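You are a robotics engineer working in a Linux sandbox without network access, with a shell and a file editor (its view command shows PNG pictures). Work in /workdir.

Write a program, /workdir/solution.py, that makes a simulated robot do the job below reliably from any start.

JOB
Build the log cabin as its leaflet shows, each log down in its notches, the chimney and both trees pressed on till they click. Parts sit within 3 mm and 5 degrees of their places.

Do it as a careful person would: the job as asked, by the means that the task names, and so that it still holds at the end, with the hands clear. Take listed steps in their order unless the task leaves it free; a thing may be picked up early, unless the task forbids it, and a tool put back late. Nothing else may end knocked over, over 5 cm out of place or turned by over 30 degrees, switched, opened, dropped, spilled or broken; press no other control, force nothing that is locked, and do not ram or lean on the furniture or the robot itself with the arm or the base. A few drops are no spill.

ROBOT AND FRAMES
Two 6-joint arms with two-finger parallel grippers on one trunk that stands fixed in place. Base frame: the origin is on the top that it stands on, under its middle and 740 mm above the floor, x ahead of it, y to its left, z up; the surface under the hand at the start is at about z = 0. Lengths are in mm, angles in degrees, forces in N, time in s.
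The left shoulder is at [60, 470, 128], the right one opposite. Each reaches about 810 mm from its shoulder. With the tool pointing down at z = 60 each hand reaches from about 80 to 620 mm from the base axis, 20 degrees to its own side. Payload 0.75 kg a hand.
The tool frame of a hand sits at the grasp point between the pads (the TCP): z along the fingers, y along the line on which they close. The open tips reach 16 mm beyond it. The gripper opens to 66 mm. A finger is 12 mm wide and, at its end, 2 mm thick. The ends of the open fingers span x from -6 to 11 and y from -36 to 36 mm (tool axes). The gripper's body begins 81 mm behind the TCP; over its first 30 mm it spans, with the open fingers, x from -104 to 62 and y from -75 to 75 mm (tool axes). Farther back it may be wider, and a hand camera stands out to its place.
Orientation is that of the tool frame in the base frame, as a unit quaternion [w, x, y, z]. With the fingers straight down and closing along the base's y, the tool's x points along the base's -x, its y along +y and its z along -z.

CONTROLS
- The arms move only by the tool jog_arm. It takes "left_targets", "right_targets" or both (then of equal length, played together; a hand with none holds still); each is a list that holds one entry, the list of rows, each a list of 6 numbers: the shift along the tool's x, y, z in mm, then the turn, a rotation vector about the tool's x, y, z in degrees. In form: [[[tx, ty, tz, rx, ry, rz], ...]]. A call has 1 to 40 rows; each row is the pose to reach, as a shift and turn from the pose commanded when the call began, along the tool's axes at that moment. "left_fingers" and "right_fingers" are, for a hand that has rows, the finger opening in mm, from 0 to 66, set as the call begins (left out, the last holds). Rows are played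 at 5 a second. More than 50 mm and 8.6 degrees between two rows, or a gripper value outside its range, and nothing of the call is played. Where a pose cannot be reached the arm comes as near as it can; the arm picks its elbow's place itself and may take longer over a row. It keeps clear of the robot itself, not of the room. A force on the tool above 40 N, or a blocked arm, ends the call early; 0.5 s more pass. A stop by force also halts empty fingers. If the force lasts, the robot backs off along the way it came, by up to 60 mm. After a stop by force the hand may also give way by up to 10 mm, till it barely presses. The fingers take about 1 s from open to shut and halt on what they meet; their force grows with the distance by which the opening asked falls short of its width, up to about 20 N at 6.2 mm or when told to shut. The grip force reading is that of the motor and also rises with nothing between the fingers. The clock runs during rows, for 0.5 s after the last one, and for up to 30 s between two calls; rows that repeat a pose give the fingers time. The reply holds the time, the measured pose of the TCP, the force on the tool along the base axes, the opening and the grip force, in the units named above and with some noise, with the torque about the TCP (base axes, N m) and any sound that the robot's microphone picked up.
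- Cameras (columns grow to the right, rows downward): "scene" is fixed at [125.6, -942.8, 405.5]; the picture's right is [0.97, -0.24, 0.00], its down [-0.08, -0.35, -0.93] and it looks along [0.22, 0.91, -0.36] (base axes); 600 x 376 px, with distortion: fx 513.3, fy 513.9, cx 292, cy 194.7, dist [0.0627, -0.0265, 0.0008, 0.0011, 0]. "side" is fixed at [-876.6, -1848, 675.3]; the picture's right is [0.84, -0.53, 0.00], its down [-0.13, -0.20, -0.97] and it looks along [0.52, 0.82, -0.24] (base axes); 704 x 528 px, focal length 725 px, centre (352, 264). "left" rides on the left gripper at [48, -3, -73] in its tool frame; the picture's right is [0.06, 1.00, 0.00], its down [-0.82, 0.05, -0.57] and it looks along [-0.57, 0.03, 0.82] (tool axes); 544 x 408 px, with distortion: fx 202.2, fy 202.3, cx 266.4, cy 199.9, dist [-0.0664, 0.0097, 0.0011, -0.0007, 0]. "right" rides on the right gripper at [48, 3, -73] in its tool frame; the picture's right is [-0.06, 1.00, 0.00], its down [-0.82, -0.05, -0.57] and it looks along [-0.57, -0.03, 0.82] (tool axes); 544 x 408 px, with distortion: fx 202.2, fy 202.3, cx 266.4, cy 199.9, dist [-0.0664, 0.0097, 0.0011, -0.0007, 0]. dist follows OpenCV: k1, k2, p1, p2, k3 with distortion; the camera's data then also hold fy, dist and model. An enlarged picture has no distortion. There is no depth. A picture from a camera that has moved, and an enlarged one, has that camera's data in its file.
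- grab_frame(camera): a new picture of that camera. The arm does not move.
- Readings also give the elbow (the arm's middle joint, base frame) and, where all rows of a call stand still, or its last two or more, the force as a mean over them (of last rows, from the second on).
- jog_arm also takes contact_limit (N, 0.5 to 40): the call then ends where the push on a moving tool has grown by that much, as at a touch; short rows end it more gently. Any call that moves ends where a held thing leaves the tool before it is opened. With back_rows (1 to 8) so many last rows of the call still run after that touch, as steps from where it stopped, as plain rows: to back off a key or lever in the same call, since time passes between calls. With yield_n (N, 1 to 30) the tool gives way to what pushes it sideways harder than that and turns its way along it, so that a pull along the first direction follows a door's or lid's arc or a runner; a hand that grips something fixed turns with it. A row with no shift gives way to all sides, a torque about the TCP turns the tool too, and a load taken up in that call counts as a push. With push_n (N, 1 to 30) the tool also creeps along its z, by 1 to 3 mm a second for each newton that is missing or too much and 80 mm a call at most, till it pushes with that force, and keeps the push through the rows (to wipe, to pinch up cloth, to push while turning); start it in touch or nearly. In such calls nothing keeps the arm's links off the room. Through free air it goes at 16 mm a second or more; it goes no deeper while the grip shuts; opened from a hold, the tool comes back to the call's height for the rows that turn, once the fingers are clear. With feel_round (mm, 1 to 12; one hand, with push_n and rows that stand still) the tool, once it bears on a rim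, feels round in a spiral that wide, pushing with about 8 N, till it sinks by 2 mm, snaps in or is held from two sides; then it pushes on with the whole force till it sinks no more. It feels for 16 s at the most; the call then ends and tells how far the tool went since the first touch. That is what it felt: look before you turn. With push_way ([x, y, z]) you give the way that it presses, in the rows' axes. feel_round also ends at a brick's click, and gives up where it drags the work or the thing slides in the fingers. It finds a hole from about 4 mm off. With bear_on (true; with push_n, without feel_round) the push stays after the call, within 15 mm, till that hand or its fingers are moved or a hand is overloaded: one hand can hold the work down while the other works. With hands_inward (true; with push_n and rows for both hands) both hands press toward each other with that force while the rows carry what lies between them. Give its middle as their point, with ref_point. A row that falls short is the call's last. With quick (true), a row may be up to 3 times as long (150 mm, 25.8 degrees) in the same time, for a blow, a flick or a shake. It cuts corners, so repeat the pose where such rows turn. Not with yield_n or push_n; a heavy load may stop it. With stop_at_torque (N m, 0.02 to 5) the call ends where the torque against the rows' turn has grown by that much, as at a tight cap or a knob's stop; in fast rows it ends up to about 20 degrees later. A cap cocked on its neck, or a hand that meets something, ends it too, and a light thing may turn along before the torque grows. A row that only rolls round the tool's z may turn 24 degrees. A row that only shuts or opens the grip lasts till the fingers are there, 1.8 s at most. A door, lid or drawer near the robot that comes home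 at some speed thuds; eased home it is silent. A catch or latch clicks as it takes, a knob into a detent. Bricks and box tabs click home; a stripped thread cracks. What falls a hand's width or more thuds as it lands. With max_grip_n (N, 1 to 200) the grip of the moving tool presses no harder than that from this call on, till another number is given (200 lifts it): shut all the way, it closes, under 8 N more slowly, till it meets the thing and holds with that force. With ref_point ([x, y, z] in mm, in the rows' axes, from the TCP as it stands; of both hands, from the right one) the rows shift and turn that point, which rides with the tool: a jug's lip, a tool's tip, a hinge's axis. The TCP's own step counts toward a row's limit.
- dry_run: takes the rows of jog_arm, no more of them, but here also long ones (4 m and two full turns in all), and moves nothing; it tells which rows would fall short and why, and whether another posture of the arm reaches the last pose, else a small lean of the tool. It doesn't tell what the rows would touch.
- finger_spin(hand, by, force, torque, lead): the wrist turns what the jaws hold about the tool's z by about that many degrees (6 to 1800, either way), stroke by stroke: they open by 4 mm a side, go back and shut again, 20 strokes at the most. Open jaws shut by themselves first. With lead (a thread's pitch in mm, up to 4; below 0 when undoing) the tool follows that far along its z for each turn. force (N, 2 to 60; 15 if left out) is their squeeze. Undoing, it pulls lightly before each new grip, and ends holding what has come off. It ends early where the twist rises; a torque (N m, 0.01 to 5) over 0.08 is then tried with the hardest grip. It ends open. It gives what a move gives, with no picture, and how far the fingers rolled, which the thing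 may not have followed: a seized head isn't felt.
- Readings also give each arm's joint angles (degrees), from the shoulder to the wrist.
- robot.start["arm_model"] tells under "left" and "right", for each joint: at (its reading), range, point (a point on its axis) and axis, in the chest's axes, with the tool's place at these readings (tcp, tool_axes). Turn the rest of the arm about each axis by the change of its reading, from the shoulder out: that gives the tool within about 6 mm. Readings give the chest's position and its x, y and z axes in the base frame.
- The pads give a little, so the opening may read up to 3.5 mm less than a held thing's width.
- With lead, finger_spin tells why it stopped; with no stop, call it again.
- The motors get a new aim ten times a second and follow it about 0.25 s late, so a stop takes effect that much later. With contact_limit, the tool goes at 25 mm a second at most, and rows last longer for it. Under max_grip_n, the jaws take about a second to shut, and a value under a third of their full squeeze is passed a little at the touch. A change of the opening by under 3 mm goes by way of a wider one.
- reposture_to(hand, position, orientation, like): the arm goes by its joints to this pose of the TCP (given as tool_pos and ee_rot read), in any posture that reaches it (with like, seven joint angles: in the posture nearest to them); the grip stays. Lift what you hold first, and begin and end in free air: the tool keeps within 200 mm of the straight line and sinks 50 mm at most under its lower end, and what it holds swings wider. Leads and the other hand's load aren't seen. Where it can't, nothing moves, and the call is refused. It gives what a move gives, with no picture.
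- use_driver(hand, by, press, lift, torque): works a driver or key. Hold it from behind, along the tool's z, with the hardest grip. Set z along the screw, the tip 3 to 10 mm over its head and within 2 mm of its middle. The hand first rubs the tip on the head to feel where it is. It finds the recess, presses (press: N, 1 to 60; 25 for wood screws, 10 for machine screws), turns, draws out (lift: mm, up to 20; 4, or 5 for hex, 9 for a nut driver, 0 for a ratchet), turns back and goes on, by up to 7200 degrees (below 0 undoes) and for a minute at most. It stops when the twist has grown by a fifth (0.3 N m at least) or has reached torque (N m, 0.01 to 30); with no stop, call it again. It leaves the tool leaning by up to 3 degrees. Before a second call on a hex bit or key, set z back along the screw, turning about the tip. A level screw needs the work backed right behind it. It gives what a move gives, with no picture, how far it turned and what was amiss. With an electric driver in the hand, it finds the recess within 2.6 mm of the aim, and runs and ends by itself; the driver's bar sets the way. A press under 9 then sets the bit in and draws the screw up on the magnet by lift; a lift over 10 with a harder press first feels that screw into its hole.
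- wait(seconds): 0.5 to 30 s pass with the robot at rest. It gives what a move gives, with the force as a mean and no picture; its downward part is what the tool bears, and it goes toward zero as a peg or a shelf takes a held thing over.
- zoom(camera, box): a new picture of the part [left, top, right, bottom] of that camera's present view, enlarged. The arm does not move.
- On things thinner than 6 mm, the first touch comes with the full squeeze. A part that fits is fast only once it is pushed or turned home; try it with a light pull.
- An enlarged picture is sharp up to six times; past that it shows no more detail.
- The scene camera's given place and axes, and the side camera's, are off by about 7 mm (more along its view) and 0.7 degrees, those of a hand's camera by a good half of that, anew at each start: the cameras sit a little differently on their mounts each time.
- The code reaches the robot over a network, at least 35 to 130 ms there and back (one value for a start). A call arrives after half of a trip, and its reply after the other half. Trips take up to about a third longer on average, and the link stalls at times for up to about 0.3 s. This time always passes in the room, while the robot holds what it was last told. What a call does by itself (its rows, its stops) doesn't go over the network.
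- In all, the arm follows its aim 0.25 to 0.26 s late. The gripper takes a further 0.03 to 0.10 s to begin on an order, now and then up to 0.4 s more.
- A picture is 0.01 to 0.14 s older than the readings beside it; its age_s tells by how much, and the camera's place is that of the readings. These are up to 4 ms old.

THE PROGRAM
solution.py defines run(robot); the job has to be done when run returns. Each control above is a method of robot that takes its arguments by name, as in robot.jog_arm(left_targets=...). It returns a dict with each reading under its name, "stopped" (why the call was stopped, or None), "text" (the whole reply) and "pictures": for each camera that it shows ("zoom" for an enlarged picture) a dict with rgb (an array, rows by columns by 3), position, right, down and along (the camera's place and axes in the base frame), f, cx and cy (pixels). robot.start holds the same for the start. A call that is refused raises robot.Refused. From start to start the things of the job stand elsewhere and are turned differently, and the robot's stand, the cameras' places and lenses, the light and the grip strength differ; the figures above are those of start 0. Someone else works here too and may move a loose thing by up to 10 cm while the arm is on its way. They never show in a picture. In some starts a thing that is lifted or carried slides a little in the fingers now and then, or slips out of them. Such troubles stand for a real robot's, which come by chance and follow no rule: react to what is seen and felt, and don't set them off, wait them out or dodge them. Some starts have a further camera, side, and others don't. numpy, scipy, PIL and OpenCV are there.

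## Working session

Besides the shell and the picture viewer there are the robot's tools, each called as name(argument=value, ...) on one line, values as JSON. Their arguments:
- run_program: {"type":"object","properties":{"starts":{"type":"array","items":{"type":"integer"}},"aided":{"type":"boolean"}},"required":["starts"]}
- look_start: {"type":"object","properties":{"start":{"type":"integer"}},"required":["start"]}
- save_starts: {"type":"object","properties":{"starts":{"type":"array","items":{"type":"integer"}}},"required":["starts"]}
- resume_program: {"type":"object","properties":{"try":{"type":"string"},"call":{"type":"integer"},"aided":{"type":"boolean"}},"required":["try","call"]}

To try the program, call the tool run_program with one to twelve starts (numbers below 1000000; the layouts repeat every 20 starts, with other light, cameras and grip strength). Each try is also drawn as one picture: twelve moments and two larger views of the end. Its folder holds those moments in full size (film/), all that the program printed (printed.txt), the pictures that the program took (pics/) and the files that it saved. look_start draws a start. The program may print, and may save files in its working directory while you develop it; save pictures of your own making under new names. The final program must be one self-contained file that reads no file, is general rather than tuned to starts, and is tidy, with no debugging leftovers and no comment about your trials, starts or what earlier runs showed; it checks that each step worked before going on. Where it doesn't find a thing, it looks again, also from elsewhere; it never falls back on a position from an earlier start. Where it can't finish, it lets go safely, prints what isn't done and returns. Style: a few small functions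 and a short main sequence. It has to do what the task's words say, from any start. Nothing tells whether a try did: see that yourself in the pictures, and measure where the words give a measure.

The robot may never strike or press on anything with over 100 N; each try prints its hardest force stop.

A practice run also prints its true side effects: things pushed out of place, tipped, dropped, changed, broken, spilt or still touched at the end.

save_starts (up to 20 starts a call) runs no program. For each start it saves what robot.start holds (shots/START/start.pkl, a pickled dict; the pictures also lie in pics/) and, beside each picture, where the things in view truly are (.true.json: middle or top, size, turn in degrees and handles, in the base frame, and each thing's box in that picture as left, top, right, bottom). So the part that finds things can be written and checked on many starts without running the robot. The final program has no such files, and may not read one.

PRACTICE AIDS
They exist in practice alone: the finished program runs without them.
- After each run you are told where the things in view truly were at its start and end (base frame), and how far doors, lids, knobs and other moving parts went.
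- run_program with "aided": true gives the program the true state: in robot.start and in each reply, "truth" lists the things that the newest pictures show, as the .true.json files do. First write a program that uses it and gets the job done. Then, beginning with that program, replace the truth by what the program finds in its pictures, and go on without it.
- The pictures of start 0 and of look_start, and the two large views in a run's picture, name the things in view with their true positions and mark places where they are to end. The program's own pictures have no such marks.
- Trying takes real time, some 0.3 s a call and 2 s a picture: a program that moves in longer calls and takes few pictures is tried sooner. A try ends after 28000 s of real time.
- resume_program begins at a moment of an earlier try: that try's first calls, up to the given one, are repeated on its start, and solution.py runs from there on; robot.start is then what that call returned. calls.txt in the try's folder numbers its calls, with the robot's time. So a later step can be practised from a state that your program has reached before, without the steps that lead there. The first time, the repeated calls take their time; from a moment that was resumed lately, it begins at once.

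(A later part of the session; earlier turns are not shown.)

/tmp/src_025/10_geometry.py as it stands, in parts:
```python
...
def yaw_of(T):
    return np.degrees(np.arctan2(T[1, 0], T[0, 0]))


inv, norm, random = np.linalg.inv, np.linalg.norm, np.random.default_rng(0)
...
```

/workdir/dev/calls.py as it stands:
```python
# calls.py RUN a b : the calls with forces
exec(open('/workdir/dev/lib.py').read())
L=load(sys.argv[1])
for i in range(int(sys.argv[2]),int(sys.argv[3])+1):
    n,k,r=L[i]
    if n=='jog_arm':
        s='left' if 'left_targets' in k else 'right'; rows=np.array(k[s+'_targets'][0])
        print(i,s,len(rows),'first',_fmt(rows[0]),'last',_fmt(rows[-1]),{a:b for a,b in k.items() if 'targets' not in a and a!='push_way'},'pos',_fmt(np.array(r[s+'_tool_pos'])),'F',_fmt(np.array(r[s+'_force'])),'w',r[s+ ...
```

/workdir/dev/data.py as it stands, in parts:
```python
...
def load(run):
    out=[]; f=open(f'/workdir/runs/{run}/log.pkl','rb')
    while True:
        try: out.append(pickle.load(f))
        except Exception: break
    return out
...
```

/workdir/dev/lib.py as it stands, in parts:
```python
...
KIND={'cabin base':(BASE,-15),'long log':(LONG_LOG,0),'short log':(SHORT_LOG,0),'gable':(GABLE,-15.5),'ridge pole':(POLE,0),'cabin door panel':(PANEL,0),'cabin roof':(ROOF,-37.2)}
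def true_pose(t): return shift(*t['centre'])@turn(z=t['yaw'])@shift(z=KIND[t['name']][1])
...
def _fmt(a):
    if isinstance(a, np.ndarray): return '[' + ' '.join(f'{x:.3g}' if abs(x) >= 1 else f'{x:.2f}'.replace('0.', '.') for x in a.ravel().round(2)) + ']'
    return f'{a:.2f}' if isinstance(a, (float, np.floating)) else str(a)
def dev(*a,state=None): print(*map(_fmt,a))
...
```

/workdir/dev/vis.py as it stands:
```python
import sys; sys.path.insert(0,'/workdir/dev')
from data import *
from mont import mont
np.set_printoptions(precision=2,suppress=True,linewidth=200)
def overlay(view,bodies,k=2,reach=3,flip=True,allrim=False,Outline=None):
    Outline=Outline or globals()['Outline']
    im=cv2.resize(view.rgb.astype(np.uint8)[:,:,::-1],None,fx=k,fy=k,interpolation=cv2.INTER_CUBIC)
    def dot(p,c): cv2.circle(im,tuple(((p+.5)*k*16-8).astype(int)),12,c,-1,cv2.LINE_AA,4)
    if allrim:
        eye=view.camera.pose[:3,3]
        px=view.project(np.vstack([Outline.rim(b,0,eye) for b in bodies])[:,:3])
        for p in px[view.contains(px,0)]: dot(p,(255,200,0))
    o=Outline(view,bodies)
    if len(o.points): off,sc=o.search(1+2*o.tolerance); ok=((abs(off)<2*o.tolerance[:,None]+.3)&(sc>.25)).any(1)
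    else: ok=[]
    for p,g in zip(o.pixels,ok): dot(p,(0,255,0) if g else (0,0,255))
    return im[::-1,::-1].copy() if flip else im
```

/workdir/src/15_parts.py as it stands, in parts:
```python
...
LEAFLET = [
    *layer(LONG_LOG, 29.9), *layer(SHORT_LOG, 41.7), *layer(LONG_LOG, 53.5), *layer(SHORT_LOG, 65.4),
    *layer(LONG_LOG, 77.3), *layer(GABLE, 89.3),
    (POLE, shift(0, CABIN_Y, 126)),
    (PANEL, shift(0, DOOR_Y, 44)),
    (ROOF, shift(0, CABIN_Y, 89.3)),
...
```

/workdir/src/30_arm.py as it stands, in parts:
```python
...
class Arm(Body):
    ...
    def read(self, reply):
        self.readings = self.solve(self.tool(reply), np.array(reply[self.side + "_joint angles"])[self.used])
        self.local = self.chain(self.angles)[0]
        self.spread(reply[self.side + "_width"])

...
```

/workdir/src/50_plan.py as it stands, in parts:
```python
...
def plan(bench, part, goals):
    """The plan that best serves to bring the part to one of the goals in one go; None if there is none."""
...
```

```bash
cd /workdir && export OMP_NUM_THREADS=1 && cat dev/hist.py | head -30; for s in 43 54 55 41; do echo == $s; grep -n -B12 -A3 "PLACED ridge" runs/028_start$s/dev.txt | cut -c1-220 | grep -v " look " ; done
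```

```text
# hist.py RUN [thr]: when seated parts moved (truth)
exec(open('/workdir/dev/lib.py').read())
thr=float(sys.argv[2]) if len(sys.argv)>2 else 1.3
for d in sorted(glob.glob(f'/workdir/runs/{sys.argv[1]}*')):
    run=d.split('/')[-1]; last={}; B=None; print('==',run)
    L=[l.split() for l in open(d+'/dev.txt')]; plans=[(int(l[0]),l[3]) for l in L if l[2]=='PLAN']; placed=[int(l[0]) for l in L if l[2]=='PLACED']
    for c,(n,k,r) in enumerate(load(run)):
        T=[t for t in r.get('truth') or [] if 'centre' in t and t['name'] in KIND]; out=[]
        for t in T:
            if t['name']=='cabin base': B=true_pose(t)
        for t in T:
            for i,(kind,place) in enumerate(LEAFLET):
                e=(inv(B)@true_pose(t))[:3,3]-place[:3,3]
                if KIND[t['name']][0] is kind and norm(e)<11 and i<len(placed) and c>=placed[i]-1:
                    if i in last and norm(e-last[i])>thr: out.append(f'{i}:{_fmt(last[i].round(1))}>{_fmt(e.round(1))}'); last[i]=e
                    last.setdefault(i,e)
        if out: print(c,[p for n,p in plans if n<=c][-1],*out)
== 43
603- 478  696   settle [-.28 .44 1.62] 0.12
606- 480  696 inspect [-.05 .02 -.01 -.08 .06 .03] True
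607- 480  696 OVER [.13 .02 -1.63 -.11 .18 .12]
610- 483  699 inspect [-.20 .06 -.42 -.16 .15 .02] True
611- 483  699 DOWN [-1.11 .31 2.82 -.10 .63 .06] False
614- 487  702 inspect [-.23 -.48 -2.62 .04 -.61 -.18] True
615: 487  702 PLACED ridge pole [-1.37 -.17 .20 -.06 .03 -.12]
616- 487  702 PLAN door 5.59 right hold [.00 -3 23.2] 48.00 z [.34 -.01 -.94] [.34 .03 -.94] [56 11 112 -23 48 72] [71 37 67 -20 68 72]
617- 487  702 travel right [333 -164 134] height 193.52
== 54
628- 495  669   settle [-.66 -.15 -1.53] 0.40
631- 497  669 inspect [.02 -.08 -.01 -.05 -.15 -.04] True
632- 497  669 OVER [-.11 .50 1.5 .32 -.24 -.10]
635- 500  672 inspect [.20 -.02 -.25 .01 .09 -.01] True
636- 500  672 DOWN [.73 1.19 .44 .22 .06 -.22] False
639- 504  676 inspect [-.23 -.25 .06 .01 -.06 .05] True
640: 504  676 PLACED ridge pole [.50 .95 .49 .23 .01 -.17]
641- 504  676 PLAN door 6.26 right hold [-.00 -9.81 20] 48.00 z [-.49 .09 -.87] [.50 .04 -.87] [33 30 86 20 87 39] [72 40 66 -31 65 -102]
642- 504  676 travel right [356 -190 130] height 190.00
== 55
615- 482  629   settle [.61 -.07 1.35] 0.15
618- 484  629 inspect [.11 .03 -.10 -.13 .04 -.02] True
619- 484  629 OVER [.19 -.60 -1.72 -.13 -.14 -.02]
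622- 487  632 inspect [-.14 .04 -.41 -.03 -.38 -.12] True
623- 487  632 DOWN [-.47 -.47 .17 -.36 -.05 -.12] False
626- 491  636 inspect [-.06 .00 -.05 .08 -.11 -.23] True
627: 491  636 PLACED ridge pole [-.53 -.46 .11 -.28 -.16 -.35]
628- 491  636 PLAN door 5.42 right hold [-.00 -9.11 20.9] 48.00 z [-.34 .06 -.94] [.34 -.03 -.94] [40 25 89 15 79 44] [77 43 57 -20 78 -94]
629- 491  636 travel right [342 -169 138] height 178.39
== 41
560- 477  628   settle [-.02 -.02 1.06] 0.22
563- 479  628 inspect [-.05 .02 -.07 -.06 .07 .01] True
564- 479  628 OVER [-.20 -.13 -1.15 .13 .10 -.01]
567- 482  632 inspect [.28 -.02 -.29 .01 -.26 -.07] True
568- 482  632 DOWN [-.40 .55 1.12 .21 .44 -.20] False
571- 486  636 inspect [-.26 -.00 -.53 -.00 -.60 -.11] True
572: 486  636 PLACED ridge pole [-.66 .55 .59 .21 -.16 -.31]
573- 486  636 PLAN door 4.36 right hold [-.00 -8.24 21.4] 48.00 z [-.17 .02 -.98] [.17 -.02 -.98] [41 15 103 8 69 42] [74 41 59 -10 78 -97]
574- 486  636 travel right [326 -206 139] height 158.87
```

```bash
cd /workdir && cat dev/lib.py | head -80; cat dev/build.py; ls runs | tr '\n' ' '
```

```text
import glob,sys,time
sys.path.insert(0,'/workdir/dev')
for _f in sorted(glob.glob('/workdir/src/*.py')): exec(compile(open(_f).read(),_f,'exec'))
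exec(open('/workdir/dev/vis.py').read())
KIND={'cabin base':(BASE,-15),'long log':(LONG_LOG,0),'short log':(SHORT_LOG,0),'gable':(GABLE,-15.5),'ridge pole':(POLE,0),'cabin door panel':(PANEL,0),'cabin roof':(ROOF,-37.2)}
def true_pose(t): return shift(*t['centre'])@turn(z=t['yaw'])@shift(z=KIND[t['name']][1])
def dec(r):
    r=dict(r); r['pictures']={k:dict(v,rgb=cv2.imdecode(v['rgb'],1)) for k,v in r.get('pictures',{}).items()}; return r
def _fmt(a):
    if isinstance(a, np.ndarray): return '[' + ' '.join(f'{x:.3g}' if abs(x) >= 1 else f'{x:.2f}'.replace('0.', '.') for x in a.ravel().round(2)) + ']'
    return f'{a:.2f}' if isinstance(a, (float, np.floating)) else str(a)
def dev(*a,state=None): print(*map(_fmt,a))
def true_bench(s):
    d,T=shot(s)
    class Rb: start=d
    b=Bench(Rb); b.base.local=true_pose(T[0]); b.parts=[Part(KIND[t['name']][0],true_pose(t)) for t in T[1:]]
    B=shift(*T[-1]['centre'][:2],9)@turn(z=T[-1]['yaw'])@shift(-60,5)
    b.parts+=[Part(TREE,B@shift(-125,-125)),Part(TREE,B@shift(-50,-125)),Part(CHIMNEY,B@shift(25,-125))]
    for p in [b.base]+b.parts: p.found=True
    return b
import glob,sys,re
src=''.join(open(f).read() for f in sorted(glob.glob('/workdir/src/*.py')))
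if sys.argv[1:2]==['final']:
    src=''.join(l for l in src.splitlines(True) if not l.rstrip().endswith('#DEV'))
else:
    src+=''.join(open(f).read() for f in sys.argv[1:])+open('/workdir/dev/rec.py').read()
compile(src,'solution.py','exec'); open('/workdir/solution.py','w').write(src); print(src.count('\n'),'lines')
002_start0 003_start0 004_start0 005_start0 005_start20 006_start1 006_start2 006_start3 007_start1 008_start10 008_start11 008_start12 008_start13 008_start4 008_start5 008_start6 008_start7 008_start8 008_start9 009_start0 010_start0 011_start0 012_start0 012_start1 012_start2 013_start0 013_start1 014_start1 014_start3 014_start4 014_start5 015_start1 015_start3 015_start4 015_start5 016_start5 016_start6 017_start0 017_start2 017_start5 017_start6 018_start0 018_start2 018_start21 018_start23 018_start27 018_start28 018_start29 018_start30 018_start31 018_start34 019_start32 019_start33 019_start35 019_start36 019_start37 019_start38 019_start39 019_start44 020_start37 021_start45 021_start46 021_start47 021_start48 022_start57 022_start58 023_start59 023_start64 023_start70 023_start71 024_start59 024_start64 024_start70 024_start71 025_start70 025_start71 025_start72 025_start73 026_start14 026_start15 026_start16 026_start17 026_start18 026_start19 026_start22 026_start24 026_start25 026_start26 026_start40 026_start51 027_start14 027_start19 028_start41 028_start42 028_start43 028_start49 028_start50 028_start52 028_start53 028_start54 028_start55 028_start79 
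```

```bash
cd /workdir && export OMP_NUM_THREADS=1 && cat > dev/pole.py <<'E'
exec(open('/workdir/dev/lib.py').read())
import re
idx=int(sys.argv[1]); 
for d in sorted(sum([glob.glob(f'/workdir/runs/{r}*') for r in sys.argv[2:]],[])):
    run=d.split('/')[-1]; B=None; seq=[]
    kind,place=LEAFLET[idx]
    L=[l for l in open(d+'/dev.txt')]
    pl=[l for l in L if 'PLACED '+kind.name in l]; plan=[l for l in L if 'PLAN '+kind.name in l]
    if not pl: continue
    n0=int(pl[-1].split()[0])
    for c,(n,k,r) in enumerate(load(run)):
        T=[t for t in r.get('truth') or [] if 'centre' in t and t['name'] in KIND]
        for t in T:
            if t['name']=='cabin base': B=true_pose(t)
        for t in T:
            e=(inv(B)@true_pose(t))[:3,3]-place[:3,3]
            if KIND[t['name']][0] is kind and norm(e)<11 and c>=n0-2:
                if not seq or norm(seq[-1][1]-e)>0.01: seq.append((c,e)); size=t['size']; yaw=t['yaw']
    print(run,pl[-1].split('[')[1][:18],'left' if 'left' in plan[-1] else 'right',round(yaw_of(B)),size,*[f'{c}:{_fmt(e)}' for c,e in seq])
E
python3 dev/pole.py 12 025 026 027 028
```

```text
025_start70 .83 .82 .68 -.18 - right -93 [158.0, 14.0, 14.0] 836:[.90 1.08 .00]
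025_start72 -.26 .82 .14 -.08  right -88 [158.0, 14.0, 14.0] 1064:[-.30 .02 .00] 1221:[.73 .99 .00]
025_start73 -.58 .21 .23 -.19  right -86 [158.0, 14.0, 14.0] 1018:[-.60 .09 .00] 1184:[-1.6 .16 .00] 1198:[-1.53 1.16 .00]
026_start14 .28 .65 .42 -.08 . right -86 [158.0, 14.0, 14.0] 554:[-.53 1.09 .00] 737:[-1.46 2.16 .00]
026_start15 -.70 .91 .53 -.11  right -95 [158.0, 14.0, 14.0] 436:[-.83 1.01 .00]
026_start16 -1.43 .61 .52 .18  right -95 [158.0, 14.0, 14.0] 414:[-.75 .01 .00] 473:[-.83 1.01 .00]
026_start17 -.14 -1.01 .23 .03 right -91 [158.0, 14.0, 14.0] 430:[-.31 -2 .00] 578:[.69 -1.99 .00] 600:[-.31 -2 .00]
026_start18 -.21 -.03 .26 .13  right -87 [158.0, 14.0, 14.0] 512:[-.34 -.98 .00] 575:[-1.34 -.94 .00] 576:[-1.3 .06 .00] 578:[-1.34 -.94 .00] 586:[-1.3 .06 .00] 589:[-1.34 -.94 .00] 678:[-.34 -.98 .00] 679:[-.95 .08 .00]
026_start19 -.50 .05 .49 -.21  right -90 [158.0, 14.0, 14.0] 593:[-1 1 .00] 716:[.00 1 .00] 776:[1 .00 .00] 810:[2 .00 .00] 814:[-2 -3 .00] 817:[-1 .00 .00] 876:[.00 .00 .00] 950:[1 .00 .00] 973:[1 -1 .00] 974:[3 -2 .00] 994:[2 -1 .00] 1047:[3 -1 .00] 1069:[4 -1 .00]
026_start22 -.35 -.51 .27 .09  right -88 [158.0, 14.0, 14.0] 551:[-.34 -.98 .00]
026_start24 -.17 .18 .66 -.13  right -95 [158.0, 14.0, 14.0] 480:[-.75 .01 .00]
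026_start25 -.31 -.67 .42 .04  right -90 [158.0, 14.0, 14.0] 465:[.00 .00 .00] 527:[-1 .00 .00] 529:[.00 .00 .00] 530:[-1 .00 .00] 571:[.00 .00 .00] 574:[-1 .00 .00]
026_start26 -.97 .96 .51 -.16  right -92 [158.0, 14.0, 14.0] 473:[-.77 1.99 .00]
026_start40 -.12 .30 .40 -.19  right -96 [158.0, 14.0, 14.0] 521:[-.10 .10 .00] 589:[-.21 1.09 .00]
026_start51 .06 .36 .29 -.21 - right -84 [158.0, 14.0, 14.0] 432:[.10 .10 .00] 510:[-.89 .20 .00] 540:[.10 .10 .00] 568:[-.89 .20 .00]
027_start14 -1.88 .89 .51 .15  right -86 [158.0, 14.0, 14.0] 664:[-1.53 1.16 .00] 679:[-.46 2.09 .00] 776:[-2.39 3.22 .00] 793:[-1.53 1.16 .00]
027_start19 -.03 -.48 .54 .24  right -90 [158.0, 14.0, 14.0] 721:[.00 .00 .00]
028_start41 -.66 .55 .59 .21 - right -97 [158.0, 14.0, 14.0] 484:[-1.57 .97 .00]
028_start42 -1.18 -.08 .64 .03 right -88 [158.0, 14.0, 14.0] 457:[-1.3 .06 .00]
028_start43 -1.37 -.17 .20 -.0 right -84 [158.0, 14.0, 14.0] 485:[-1.89 .31 .00] 552:[-2.88 .41 .00]
028_start49 1.34 .30 .46 -.02  right -91 [158.0, 14.0, 14.0] 547:[.63 1.01 .00]
028_start50 .51 .64 .82 -.09 - right -93 [158.0, 14.0, 14.0] 519:[.90 1.08 .00]
028_start52 -.79 .46 .42 -.02  right -88 [158.0, 14.0, 14.0] 467:[-.27 1.02 .00] 538:[-1.27 1.06 .00] 539:[-1.3 .06 .00]
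028_start53 -.60 .90 .20 .31 . right -86 [158.0, 14.0, 14.0] 457:[-.53 1.09 .00]
028_start54 .50 .95 .49 .23 .0 right -86 [158.0, 14.0, 14.0] 502:[.54 2.02 .00]
028_start55 -.53 -.46 .11 -.28 right -95 [158.0, 14.0, 14.0] 489:[-.66 -.99 .00] 623:[-1.66 -1.07 .00]
028_start79 -.15 -.67 .37 -.29 right -90 [158.0, 14.0, 14.0] 535:[.00 -1 .00] 626:[-1 .00 .00]
```

```bash
cd /workdir && grep -n -E "INTERRUPTED|PLAN tree|travel|GRIPPED|DOWN|PUSH" runs/028_start50/dev.txt | tail -42 | cut -c1-230
```

```text
736: 587  775 travel right [250 -351 115] height 114.77
741: 595  788 GRIPPED 17.40 21.00 [1.17 .49 .89 -.22 -.68 .05]
742: 596  790 travel right [327 -.59 217] height 82.43
766: 614  811 DOWN [.07 .46 5.93 .55 .18 .00] False
769: 615  814 PUSH 8 1 [-.54 .24 -5.27] [.18 -1.34 .17]
774: 619  817 PLAN tree 6.44 right hold [3.17 -5.5 21.7] 44.00 z [-.56 -.32 -.77] [.57 .29 -.77] [48 31 93 11 94 15] [84 46 63 -42 54 -103]
775: 619  817 travel right [253 -197 105] height 204.89
779: 626  832 GRIPPED 28.50 30.00 [1.46 -.34 -.64 .51 .10 -.41]
780: 627  834 travel left [280 340 290] height 208.87
781: 628  837 travel right [232 126 76.1] height 258.22
782: 629  841 INTERRUPTED the arm fell short
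783: 629  841 travel right [232 126 76.1] height 256.13
784: 630  843 INTERRUPTED the arm fell short
785: 630  843 travel right [232 126 76.1] height 256.13
786: 631  845 INTERRUPTED the arm fell short
787: 631  845 travel right [228 51.1 65.1] height 185.13
789: 637  862 travel right [280 -340 290] height 204.91
790: 639  873 travel left [235 58.6 280] height 280.00
792: 641  876 travel left [284 187 255] height 255.12
794: 643  882 travel left [106 106 255] height 255.12
796: 645  888 travel left [227 45.1 296] height 254.75
800: 647  893 travel left [270 165 270] height 270.00
802: 649  897 travel left [303 178 255] height 255.08
804: 651  904 travel left [115 125 255] height 255.08
806: 653  909 travel left [225 45.9 296] height 253.30
812: 655  914 PLAN tree 3.26 left hold [.26 .97 26.2] 44.00 z [.35 -.04 -.94] [.33 -.11 -.94] [75 21 101 -24 53 82] [70 9 119 -24 42 69]
813: 655  914 travel left [236 58.3 118] height 138.43
818: 663  934 GRIPPED 28.40 30.00 [1.09 -.02 .07 -.07 -.34 .30]
819: 664  936 travel left [238 128 78.7] height 149.09
820: 665  939 travel right [154 -96.8 213] height 213.02
850: 687  965 DOWN [-.14 -.40 2.62 .01 .08 .30] False
853: 688  967 PUSH 8 1 [-.51 -.17 -2.34] [-.08 -.34 .10]
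858: 692  971 PLAN tree 2.45 right hold [-.26 .97 26.2] 44.00 z [.29 .18 -.94] [.33 .07 -.94] [50 -13 147 -13 27 29] [77 26 93 -22 55 76]
859: 692  971 travel right [249 -275 110] height 109.58
863: 699  984 GRIPPED 28.30 30.00 [-.27 .12 -.36 -.19 .02 -.23]
864: 700  985 travel left [280 340 290] height 131.21
865: 701  988 travel right [231 -20.2 79.6] height 160.63
866: 702  993 travel left [118 171 213] height 213.36
890: 720 1014 DOWN [-.26 -1.45 2.41 -2.31 -1.01 .20] False
893: 721 1016 PUSH 8 1 [.17 -.28 -2.7] [.06 -.11 .33]
898: 725 1020 travel left [280 340 290] height 213.12
899: 726 1024 travel right [280 -340 290] height 132.63
```

```bash
cd /workdir && grep -B7 -A3 -E "INTERRUPTED" runs/028_start53/dev.txt | cut -c1-200
```

```text
 296  370 GRIPPED 20.90 21.00 [-.28 -1.19 1.07 .08 .04 -.19]
 297  372 travel left [389 37.7 118] height 134.88
 298  376 travel right [171 -114 210] height 209.57
 300  378 look right [.18 .38 .67 .01 .10 .17] base 1.00 228 all 0.65 1723 surprise 6 long log:0.26
 300  378 CONFIRM long log 0.26 631 0.32 False
 301  378 look left [.49 -.27 .78 .08 .14 -.04] base 1.00 405 all 0.86 1856 surprise 7 long log:0.56
 301  378 inspect [3.64 .20 1.25 -.10 -.02 -.47] False
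 301  378 INTERRUPTED the long log is not where it was
 302  381 travel left [388 41.1 117] height 116.58
 304  383 look right [-.18 -.40 .26 .07 -.01 .03] base 1.00 215 all 0.66 1697 surprise 5 long log:0.27
 304  383 CONFIRM long log 0.27 620 0.38 False
 305  383 look left [-.08 .11 -.36 -.03 -.04 -.05] base 1.00 348 all 0.87 1775 surprise 2 long log:0.59
 305  383 inspect [2 -.03 -.53 .22 -.24 -.05] False
 305  383 INTERRUPTED the long log is not where it was
 306  386 travel left [388 43.1 117] height 117.12
 308  388 look right [.28 .18 .15 -.01 .03 -.02] base 1.00 170 all 0.64 1655 surprise 3 long log:0.26
 308  388 CONFIRM long log 0.26 640 0.40 False
 309  388 look left [.22 .29 .28 -.03 .04 -.05] base 1.00 366 all 0.87 1831 surprise 1 long log:0.56
 309  388 inspect [1.57 -.00 -.22 .68 .72 .07] False
 309  388 INTERRUPTED the long log is not where it was
 310  391 travel right [280 -340 290] height 210.11
 311  394 travel left [196 29.2 45] height 104.99
 313  398 look left [.43 -1.28 -.45 .07 .22 .01] base 1.00 442 all 0.80 1339 surprise 11 long log:0.59
```

```bash
cd /workdir && export OMP_NUM_THREADS=1 && python3 dev/calls.py 028_start50 626 631 | cut -c1-700; sed -n '/^ 29[0-9] /p;/^ 31[0-9] /p;/^ 32[0-9] /p' runs/028_start53/dev.txt | cut -c1-200; cat dev/show2.py
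```

```text
626 right 1 first [.00 .00 .00 .00 .00 .00] last [.00 .00 .00 .00 .00 .00] {'right_fingers': 0.0} pos [250 -194 34.3] F [1.2 1.7 6.8] w 28.5 q [47.7 31.2 .00 93 13.1 94.7 18.3] 
627 right 6 first [6.5 1.01 -14.2 -.16 -2.01 -.67] last [24.3 .21 -33.8 -.18 -2.17 -.81] {} pos [251 -193 61.2] F [-.50 -1.1 -8.1] w 28.5 q [47.9 28.8 .00 91.1 12.8 98.9 19] 
628 left 15 first [-2.14 -.98 -.83 -.09 .03 -.32] last [-90.8 239 -11.2 -16.4 46.5 -28.9] {} pos [285 343 291] F [-6.8 2.3 -7.9] w 65.7 q [31.3 -18 .00 96.7 -2.5 101 32.3] 
629 right 25 first [-.92 .15 -2.55 .12 .06 -.09] last [29.7 113 -164 36.3 -23.8 -80] {} pos [252 -193 224] F [-.10 -.10 -7.4] w 28.5 q [47.9 19.7 .00 73.1 15.4 125 25.4] 
630 right 23 first [10.8 -1.52 -9.02 -.78 -2.08 -.42] last [-72.2 144 -63.7 49.6 -27.6 -93.4] {} pos [250 -196 238] F [2.5 1.7 -5.3] w 28.5 q [47.9 17.6 .00 72.7 15.4 126 25.5] 
631 right 22 first [2.1 -.26 -3.45 -.31 -.49 -.05] last [-85 142 -51.5 47.6 -26.1 -92.9] {} pos [250 -197 243] F [2.2 3 -4.5] w 28.5 q [47.8 16.9 .00 72.5 15.5 126 25.4] 
 290  361 look left [.51 -.40 -.53 .05 -.00 -.08] base 0.75 220 all 0.83 1922 surprise 6
 292  364 look left [.52 .07 -.34 -.01 .07 -.00] base 0.72 220 all 0.78 1750 surprise 5 short log:0.50
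 294  367 look left [.14 .26 -.09 -.03 -.00 -.04] base 0.75 216 all 0.78 1574 surprise 4
 295  369   settle [.79 -.46 .33] 0.28
 296  370 GRIPPED 20.90 21.00 [-.28 -1.19 1.07 .08 .04 -.19]
 297  372 travel left [389 37.7 118] height 134.88
 298  376 travel right [171 -114 210] height 209.57
 310  391 travel right [280 -340 290] height 210.11
 311  394 travel left [196 29.2 45] height 104.99
 313  398 look left [.43 -1.28 -.45 .07 .22 .01] base 1.00 442 all 0.80 1339 surprise 11 long log:0.59
 316  404 travel left [194 24.3 280] height 64.13
 318  409 look left [1.41 -.36 -.01 -.02 .05 .12] base 0.98 570 all 0.98 1807 surprise 5
 318  409 travel left [231 217 227] height 227.39
 320  415 look left [.15 -.63 -1.57 -.17 .12 .23] base 0.91 1116 all 0.93 1681 surprise 13
 320  415 travel left [65.9 138 227] height 226.05
 322  420 look left [2.15 -.24 .05 -.17 -.01 .28] base 0.99 924 all 0.97 1517 surprise 10
 322  420 travel left [133 49.7 254] height 225.31
 324  425 look left [.93 .48 -.76 .19 .02 .07] base 0.94 1178 all 0.95 1921 surprise 9
 324  425   guess long log 0.93 [.97 .88 .94] 0.89 [189 95.8 13.9] 94.15 [-.01 -.01 1]
 324  425   guess long log 0.67 [.95 .58 .53] 0.60 [187 96 12.5] -86.24 [.02 .83 -.56]
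 324  425   guess long log 0.92 [.96 .86 .93] 0.83 [189 95.7 12.8] -85.61 [-.00 .14 -.99]
 324  425   guess long log 0.79 [.56 .92 .91] 0.90 [190 95.6 11.2] -86.22 [.02 .86 .51]
 324  425   guess long log 0.92 [.96 .87 .94] 0.89 [189 95.7 13.9] 94.16 [-.01 .03 1]
 324  425   guess long log 0.94 [.98 .88 .94] 0.89 [189 95.8 13.9] 94.23 [-.00 -.03 1]
 324  425   guess long log 0.93 [.97 .89 .94] 0.83 [189 95.7 14] -85.82 [.01 .02 -1]
 324  425   pale long log [.00]
 324  425 FOUND long log 0.94 [189 95.8 14] 94.31 [.00 -.05 1]
 324  425 PLAN long log 4.22 left hold [1 .00 11.2] 36.00 z [.07 -.34 -.94] [.03 -.34 -.94] [70 9 123 6 28 -22] [48 29 77 14 58 -43]
 324  425 travel left [185 94.4 100] height 100.12
 326  434 look left [.27 .03 -.46 .06 .12 -.16] base 0.98 713 all 0.97 1829 surprise 12
 328  437 look left [.80 -.30 -.81 .04 .12 -.03] base 0.94 565 all 0.93 1577 surprise 13
# usage: show2.py RUN:n RUN:n:raw ...  -> /tmp/m.png
import sys; args=sys.argv[1:]; sys.argv=['x']
exec(open('/workdir/dev/show.py').read())
ims=[]
for a in args:
    run,n,*raw=a.split(':'); run=glob.glob(f'/workdir/runs/{run.replace("_","_start")}')[0].split('/')[-1]
    st=[s for s in states(run) if s['n']<=int(n)][-1]; b,views,part=recall(run,st); v=views[-1]
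    im=overlay(v,b.known,k=2,Outline=Outline) if not raw else cv2.resize(np.uint8(v.rgb[::-1,::-1,::-1]),None,fx=2,fy=2)
    cv2.putText(im,f'{run[-2:]}:{v.n}',(5,30),0,1,(0,255,255),2); ims.append(cv2.resize(im,(1088,816)))
mont(ims,2 if len(ims)<=4 else 3,'/tmp/m.png',0.6 if len(ims)<=4 else 0.5)
```

```bash
cd /workdir && export OMP_NUM_THREADS=1 && python3 dev/show2.py 028_53:294 028_53:300 028_53:301 028_53:308 && python3 - <<'E'
import pickle,glob
d=pickle.load(open(sorted(glob.glob('/workdir/shots/*/start.pkl'))[0],'rb'))
print(d['arm_model']['right']['range'])
E
grep -n "^629\|^ *629" runs/028_start50/calls.txt | cut -c1-400
```

```text
[[-175.0, 175.0], [-104.0, 70.0], [0.0, 0.0], [2.0, 178.0], [-175.0, 175.0], [-105.0, 126.0], [-175.0, 175.0]]
629:629 840.7 s jog_arm
```

View /tmp/m.png

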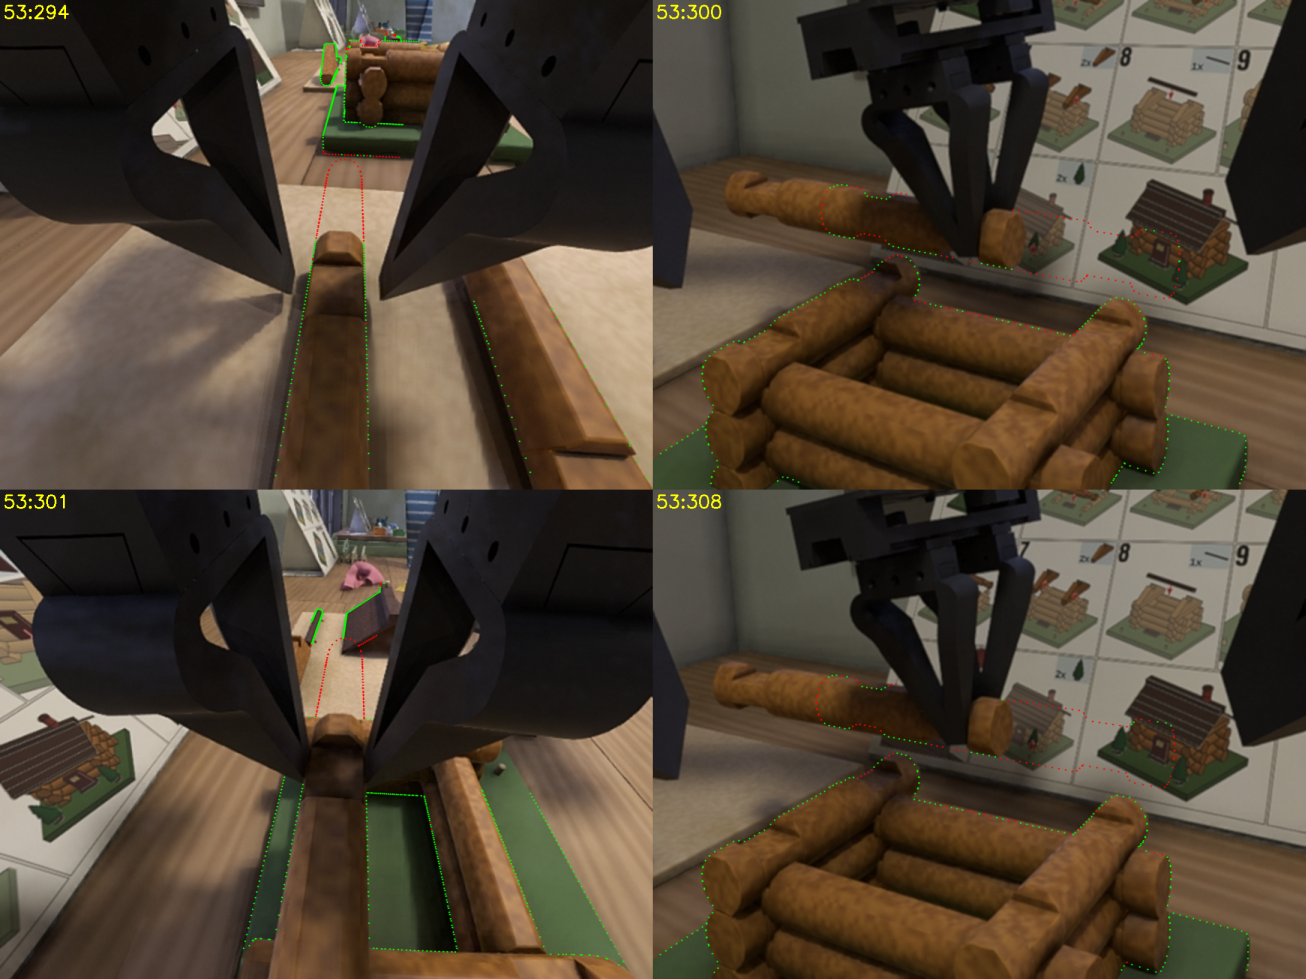

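```bash
cd /workdir && export OMP_NUM_THREADS=1 && cat dev/show.py | head -60; python3 - <<'E'
exec(open('/workdir/dev/lib.py').read())
prev=None
for c,(n,k,r) in enumerate(load('028_start53')):
    T=[t['centre'] for t in r.get('truth') or [] if 'centre' in t and t['name']=='long log' and t['centre'][2]<25]
    if T and T!=prev and 270<c<300: print(c,n,T); prev=T
E
sed -n '/^ 28[0-9] /p' runs/028_start53/dev.txt | cut -c1-200
```

```text
# usage: show.py run n [n...]  -> overlays of the logged states with those call numbers
exec(open('/workdir/dev/lib.py').read())
KINDS={k.name:k for k,_ in LEAFLET}
def states(run):
    f=open(f'/workdir/runs/{run}/states.pkl','rb'); out=[]
    while True:
        try: out.append(pickle.load(f))
        except Exception: return out
_c={}
def recall(run,st):
    if run not in _c:
        _c.clear(); L=load(run)
        class Rb: start=dec(L[0][2])
        _c[run]=L,Bench(Rb)
    L,b=_c[run]; b.base.local=st['base']; b.base.found=True; b.belief.covariance=st['cov'].astype(float)
    for a,(pose,cam,w,col,bias,ra) in zip(b.arms,st['arms']): a.local,a.camera.local,a.colours,a.bias,a.readings,a.last_seen,a.load=pose,cam,col,bias,ra,ra,None; a.spread(w)
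    for p,(name,pose,par,found) in zip(b.parts,st['parts']):
        p.put(pose); p.found=found
        if par=='base': p.put(pose,b.base)
        elif par: a=b.arms[par=='right']; p.put(pose,a); a.load=p
    for s,i in zip(b.seats,st['seats']): s.part=b.parts[i] if i>=0 else None
    views=[]
    for n,pose in st['views']:
        name,kw,r=L[n]; a=b.arms[kw['camera']=='right']; v=a.view(list(dec(r)['pictures'].values())[0]); v.n=n
        views.append(v)
    return b,views,b.parts[st['part']] if st['part']>=0 else None
if __name__=='__main__' and sys.argv[0].endswith('show.py'):
    run=sys.argv[1]; S=states(run); ims=[]; raw='raw' in sys.argv
    for n in [int(x) for x in sys.argv[2:] if x.isdigit()]:
        st=[s for s in S if s['n']<=n][-1]; b,views,part=recall(run,st)
        for v in views:
            im=overlay(v,b.known,k=2,Outline=Outline) if not raw else cv2.resize(np.uint8(v.rgb[::-1,::-1,::-1]),None,fx=2,fy=2)
            cv2.putText(im,str(v.n),(5,30),0,1,(0,255,255),2); ims.append(im)
    mont(ims,2 if len(ims)<=4 else 3,'/tmp/m.png',0.7 if len(ims)<=4 else 0.55)
271 jog_arm [[322.0, 311.0, 21.0], [382.0, 380.0, 21.0]]
296 jog_arm [[322.0, 311.0, 21.0], [381.0, 380.0, 21.0]]
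297 jog_arm [[322.0, 311.0, 21.0]]
 280  350 look right [-.01 -.07 -.13 .04 .03 -.03] base 1.00 861 all 0.99 1424 surprise 2
 281  350 look left [.09 -.10 -.20 .00 -.00 -.00] base 0.99 530 all 0.98 2033 surprise 1
 281  350 inspect [.17 .01 .13 .03 .16 .04] True
 281  350 OVER [.06 -.17 -1.2 .12 .21 -.31]
 283  352 look right [-.15 .08 -.21 -.01 .01 -.01] base 1.00 865 all 0.99 1389 surprise 1
 284  352 look left [-.03 .06 .17 -.02 -.02 .01] base 0.98 560 all 0.97 2074 surprise 1
 284  352 inspect [.26 .00 .20 .04 .19 .04] True
 284  352 DOWN [.21 -.35 2.54 -.11 .28 -.22] False
 287  356 look right [-.15 .13 -.21 -.02 .00 -.02] base 1.00 841 all 0.87 1672 surprise 3 long log:0.31
 288  356 look left [-.07 .14 -.67 -.07 -.01 .04] base 0.99 531 all 0.96 2608 surprise 3
 288  356 inspect [-.79 .10 -1.05 .03 .86 -.17] True
 288  356 PLACED short log [-.58 -.25 1.49 -.07 1.14 -.39]
 288  356 PLAN long log 1.70 left hold [2.16 .00 10.5] 35.00 z [.01 -.17 -.98] [.01 -.17 -.98] [20 9 119 12 49 -73] [51 34 66 6 71 -36]
 288  356 travel left [385 316 108] height 107.71
```

```bash
cd /workdir && export OMP_NUM_THREADS=1 && python3 - <<'E'
exec(open('/workdir/dev/lib.py').read())
prev=None
for c,(n,k,r) in enumerate(load('028_start53')):
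    T=[(t['centre'],t['yaw']) for t in r.get('truth') or [] if 'centre' in t and t['name']=='long log' and t['centre'][2]<25 and t['centre'][0]>365 and t['centre'][0]<400]
    if T and T!=prev and c<300: print(c,n,T); prev=T
E
grep -n "FOUND long" runs/028_start53/dev.txt | cut -c1-200; sed -n '/^ 28[89] /p;/^ 29[0-4] /p' runs/028_start53/dev.txt | cut -c1-200; python3 dev/show2.py 028_53:287 028_53:290 028_53:292 028_53:288
```

```text
0 start [([375.0, 313.0, 21.0], -88.0)]
142 jog_arm [([382.0, 380.0, 21.0], -87.0)]
296 jog_arm [([381.0, 380.0, 21.0], -87.0)]
29:  17   25 FOUND long log 1.00 [216 302 20.5] 91.25 [.00 .00 1]
34:  18   25 FOUND long log 0.96 [269 303 20.4] -88.69 [-.00 -.00 1]
44:  20   25 FOUND long log 0.99 [321 305 20.1] -88.73 [.00 .00 1]
67:  27   31 FOUND long log 0.97 [372 305 20.8] -89.17 [-.00 .00 1]
84:  36   34 FOUND long log 0.98 [425 307 22.4] -89.09 [.00 -.00 1]
94:  38   34 FOUND long log 0.97 [477 308 21.5] -89.12 [.00 .00 1]
424: 324  425 FOUND long log 0.94 [189 95.8 14] 94.31 [.00 -.05 1]
 288  356 look left [-.07 .14 -.67 -.07 -.01 .04] base 0.99 531 all 0.96 2608 surprise 3
 288  356 inspect [-.79 .10 -1.05 .03 .86 -.17] True
 288  356 PLACED short log [-.58 -.25 1.49 -.07 1.14 -.39]
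 288  356 PLAN long log 1.70 left hold [2.16 .00 10.5] 35.00 z [.01 -.17 -.98] [.01 -.17 -.98] [20 9 119 12 49 -73] [51 34 66 6 71 -36]
 288  356 travel left [385 316 108] height 107.71
 290  361 look left [.51 -.40 -.53 .05 -.00 -.08] base 0.75 220 all 0.83 1922 surprise 6
 292  364 look left [.52 .07 -.34 -.01 .07 -.00] base 0.72 220 all 0.78 1750 surprise 5 short log:0.50
 294  367 look left [.14 .26 -.09 -.03 -.00 -.04] base 0.75 216 all 0.78 1574 surprise 4
```

View /tmp/m.png

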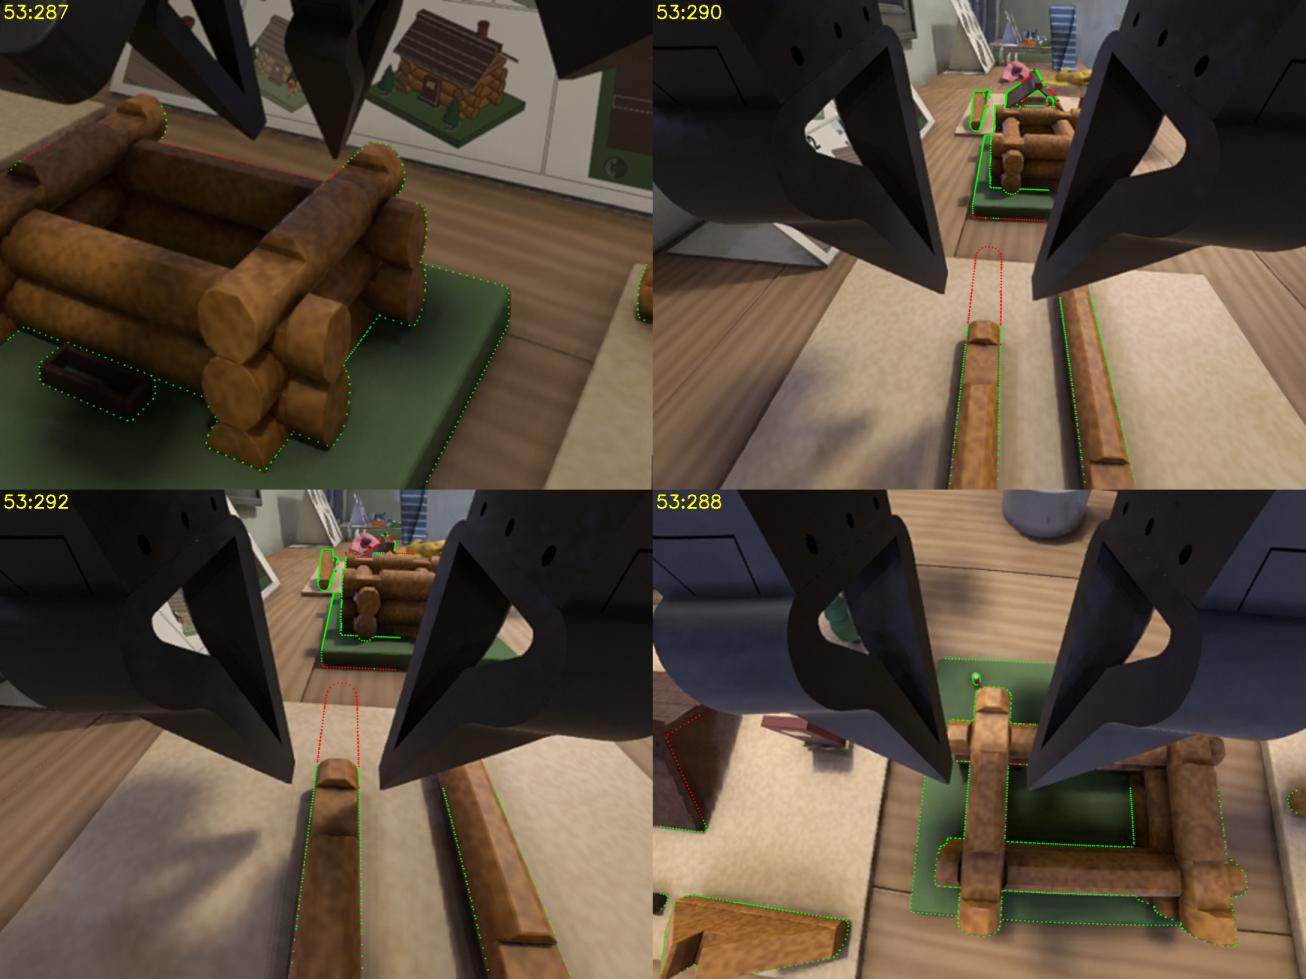

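```bash
cd /workdir && grep -B9 -E "INTERRUPTED" runs/028_start79/dev.txt | grep -v settle | cut -c1-170
```

```text
 350  466 OVER [.05 .41 .22 -.17 -.20 .10]
 352  469 look right [-.19 -.01 -.08 -.01 -.03 -.00] base 0.80 1194 all 0.88 2029 surprise 2
 353  469 look left [.09 -.04 -.13 .02 .04 .02] base 1.00 355 all 0.81 1426 surprise 2 short log:0.57 long log:0.00 roof:0.57
 353  469 inspect [-.52 .02 .01 -.03 -.48 .01] True
 353  469 DOWN [-.47 .49 .45 -.23 -.65 .15] False
 356  473 look right [.22 -.21 .20 .04 .05 .02] base 0.81 1193 all 0.87 2162 surprise 3
 357  473 look left [-.24 .17 -.69 -.13 -.04 .06] base 0.99 468 all 0.87 1935 surprise 4 short log:0.57
 357  473 inspect [-1.94 .91 .28 .29 -.77 -.70] True
 357  473 PLACED long log [-2.42 1.4 .70 .07 -1.42 -.55]
 357  473 INTERRUPTED the long log does not sit right
 357  473 PLAN long log 2.50 left hold [1 .00 11.2] 36.00 z [-.01 -.37 -.93] [-.01 -.34 -.94] [52 26 83 16 55 -47] [53 27 82 15 57 -45]
 357  473 travel left [347 28.6 164] height 130.91
 359  476 look left [.11 .28 -.57 -.04 -.04 -.08] base 0.97 508 all 0.88 1965 surprise 2
 361  479 look left [-.10 -.52 .69 .11 .00 -.00] base 0.98 494 all 0.89 1731 surprise 5
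 363  481 look left [.10 .24 .09 .02 -.01 -.06] base 0.98 485 all 0.86 1715 surprise 4 long log:0.41
 363  481 INTERRUPTED the long log is not where it was
--
 404  555 OVER [.41 .36 .71 .15 -.13 -.13]
 406  557 look left [-.11 -.18 -.17 .06 -.02 -.02] base 0.92 1168 all 0.91 2463 surprise 3
 407  557 look right [.16 .20 -.09 -.04 .04 -.04] base 0.99 454 all 0.92 1430 surprise 4
 407  557 inspect [-.00 -.01 -.21 .10 .04 -.03] True
 407  557 DOWN [.54 1.13 .97 .21 -.11 -.03] False
 410  561 look left [.11 .06 .07 -.01 .02 -.00] base 0.92 1172 all 0.91 2642 surprise 3
 411  561 look right [-.50 -.34 -.77 .09 -.13 .10] base 0.99 513 all 0.96 1731 surprise 5
 411  561 inspect [1.26 .89 -.36 .17 .59 .43] True
 411  561 PLACED long log [1.8 2.02 .61 .38 .48 .40]
 411  561 INTERRUPTED the long log does not sit right
```

```bash
cd /workdir && export OMP_NUM_THREADS=1 && python3 - <<'E'
exec(open('/workdir/dev/lib.py').read())
last={}
for c,(n,k,r) in enumerate(load('028_start79')):
    T=[t for t in r.get('truth') or [] if 'centre' in t and t['name'] in KIND]
    for t in T:
        if t['name']=='cabin base': B=true_pose(t)
    for t in T:
        for i,(kind,place) in enumerate(LEAFLET):
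            e=(inv(B)@true_pose(t))[:3,3]-place[:3,3]
            if KIND[t['name']][0] is kind and norm(e)<11 and i in (8,9) and 345<c<450:
                if i not in last or norm(last[i]-e)>0: print(c,i,_fmt(e),t['yaw']-yaw_of(B),t.get('tilt'))
                last[i]=e
E
python3 dev/show2.py 028_79:356 028_79:357 028_79:363 028_79:411
```

```text
346 9 [1 .50 7.7] 0.0 2
346 8 [1 .50 -.30] 0.0 0
347 9 [2 .50 8.7] 0.0 1
348 9 [1 .50 8.7] 0.0 1
351 9 [1 .50 .70] 0.0 1
354 9 [1 .50 -.30] 0.0 0
354 8 [1 1.5 -.30] 0.0 0
383 9 [1 1.5 -.30] 0.0 0
384 8 [1 .50 -.30] 0.0 0
392 9 [.00 .50 9.7] 0.0 1
393 9 [-1 -.50 8.7] 1.0 1
394 9 [-2 .50 7.7] 0.0 1
396 9 [-2 -.50 7.7] 0.0 1
397 9 [.00 1.5 9.7] 0.0 1
398 9 [2 .50 6.7] 0.0 1
399 9 [-1 -.50 10.7] 0.0 1
402 9 [.00 .50 9.7] 0.0 1
404 9 [.00 .50 8.7] 0.0 1
405 9 [.00 1.5 .70] 0.0 1
408 9 [.00 1.5 -.30] 0.0 0
421 8 [1 1.5 -.30] 0.0 0
428 9 [-3 -.50 9.7] 0.0 1
429 9 [-1 .50 8.7] 0.0 1
430 9 [-3 -.50 7.7] 0.0 1
433 9 [-1 -.50 9.7] 0.0 1
435 9 [-1 -.50 8.7] 0.0 1
436 9 [-1 -.50 .70] 0.0 1
436 8 [1 .50 -.30] 0.0 0
439 9 [-1 -.50 -.30] 0.0 0
```

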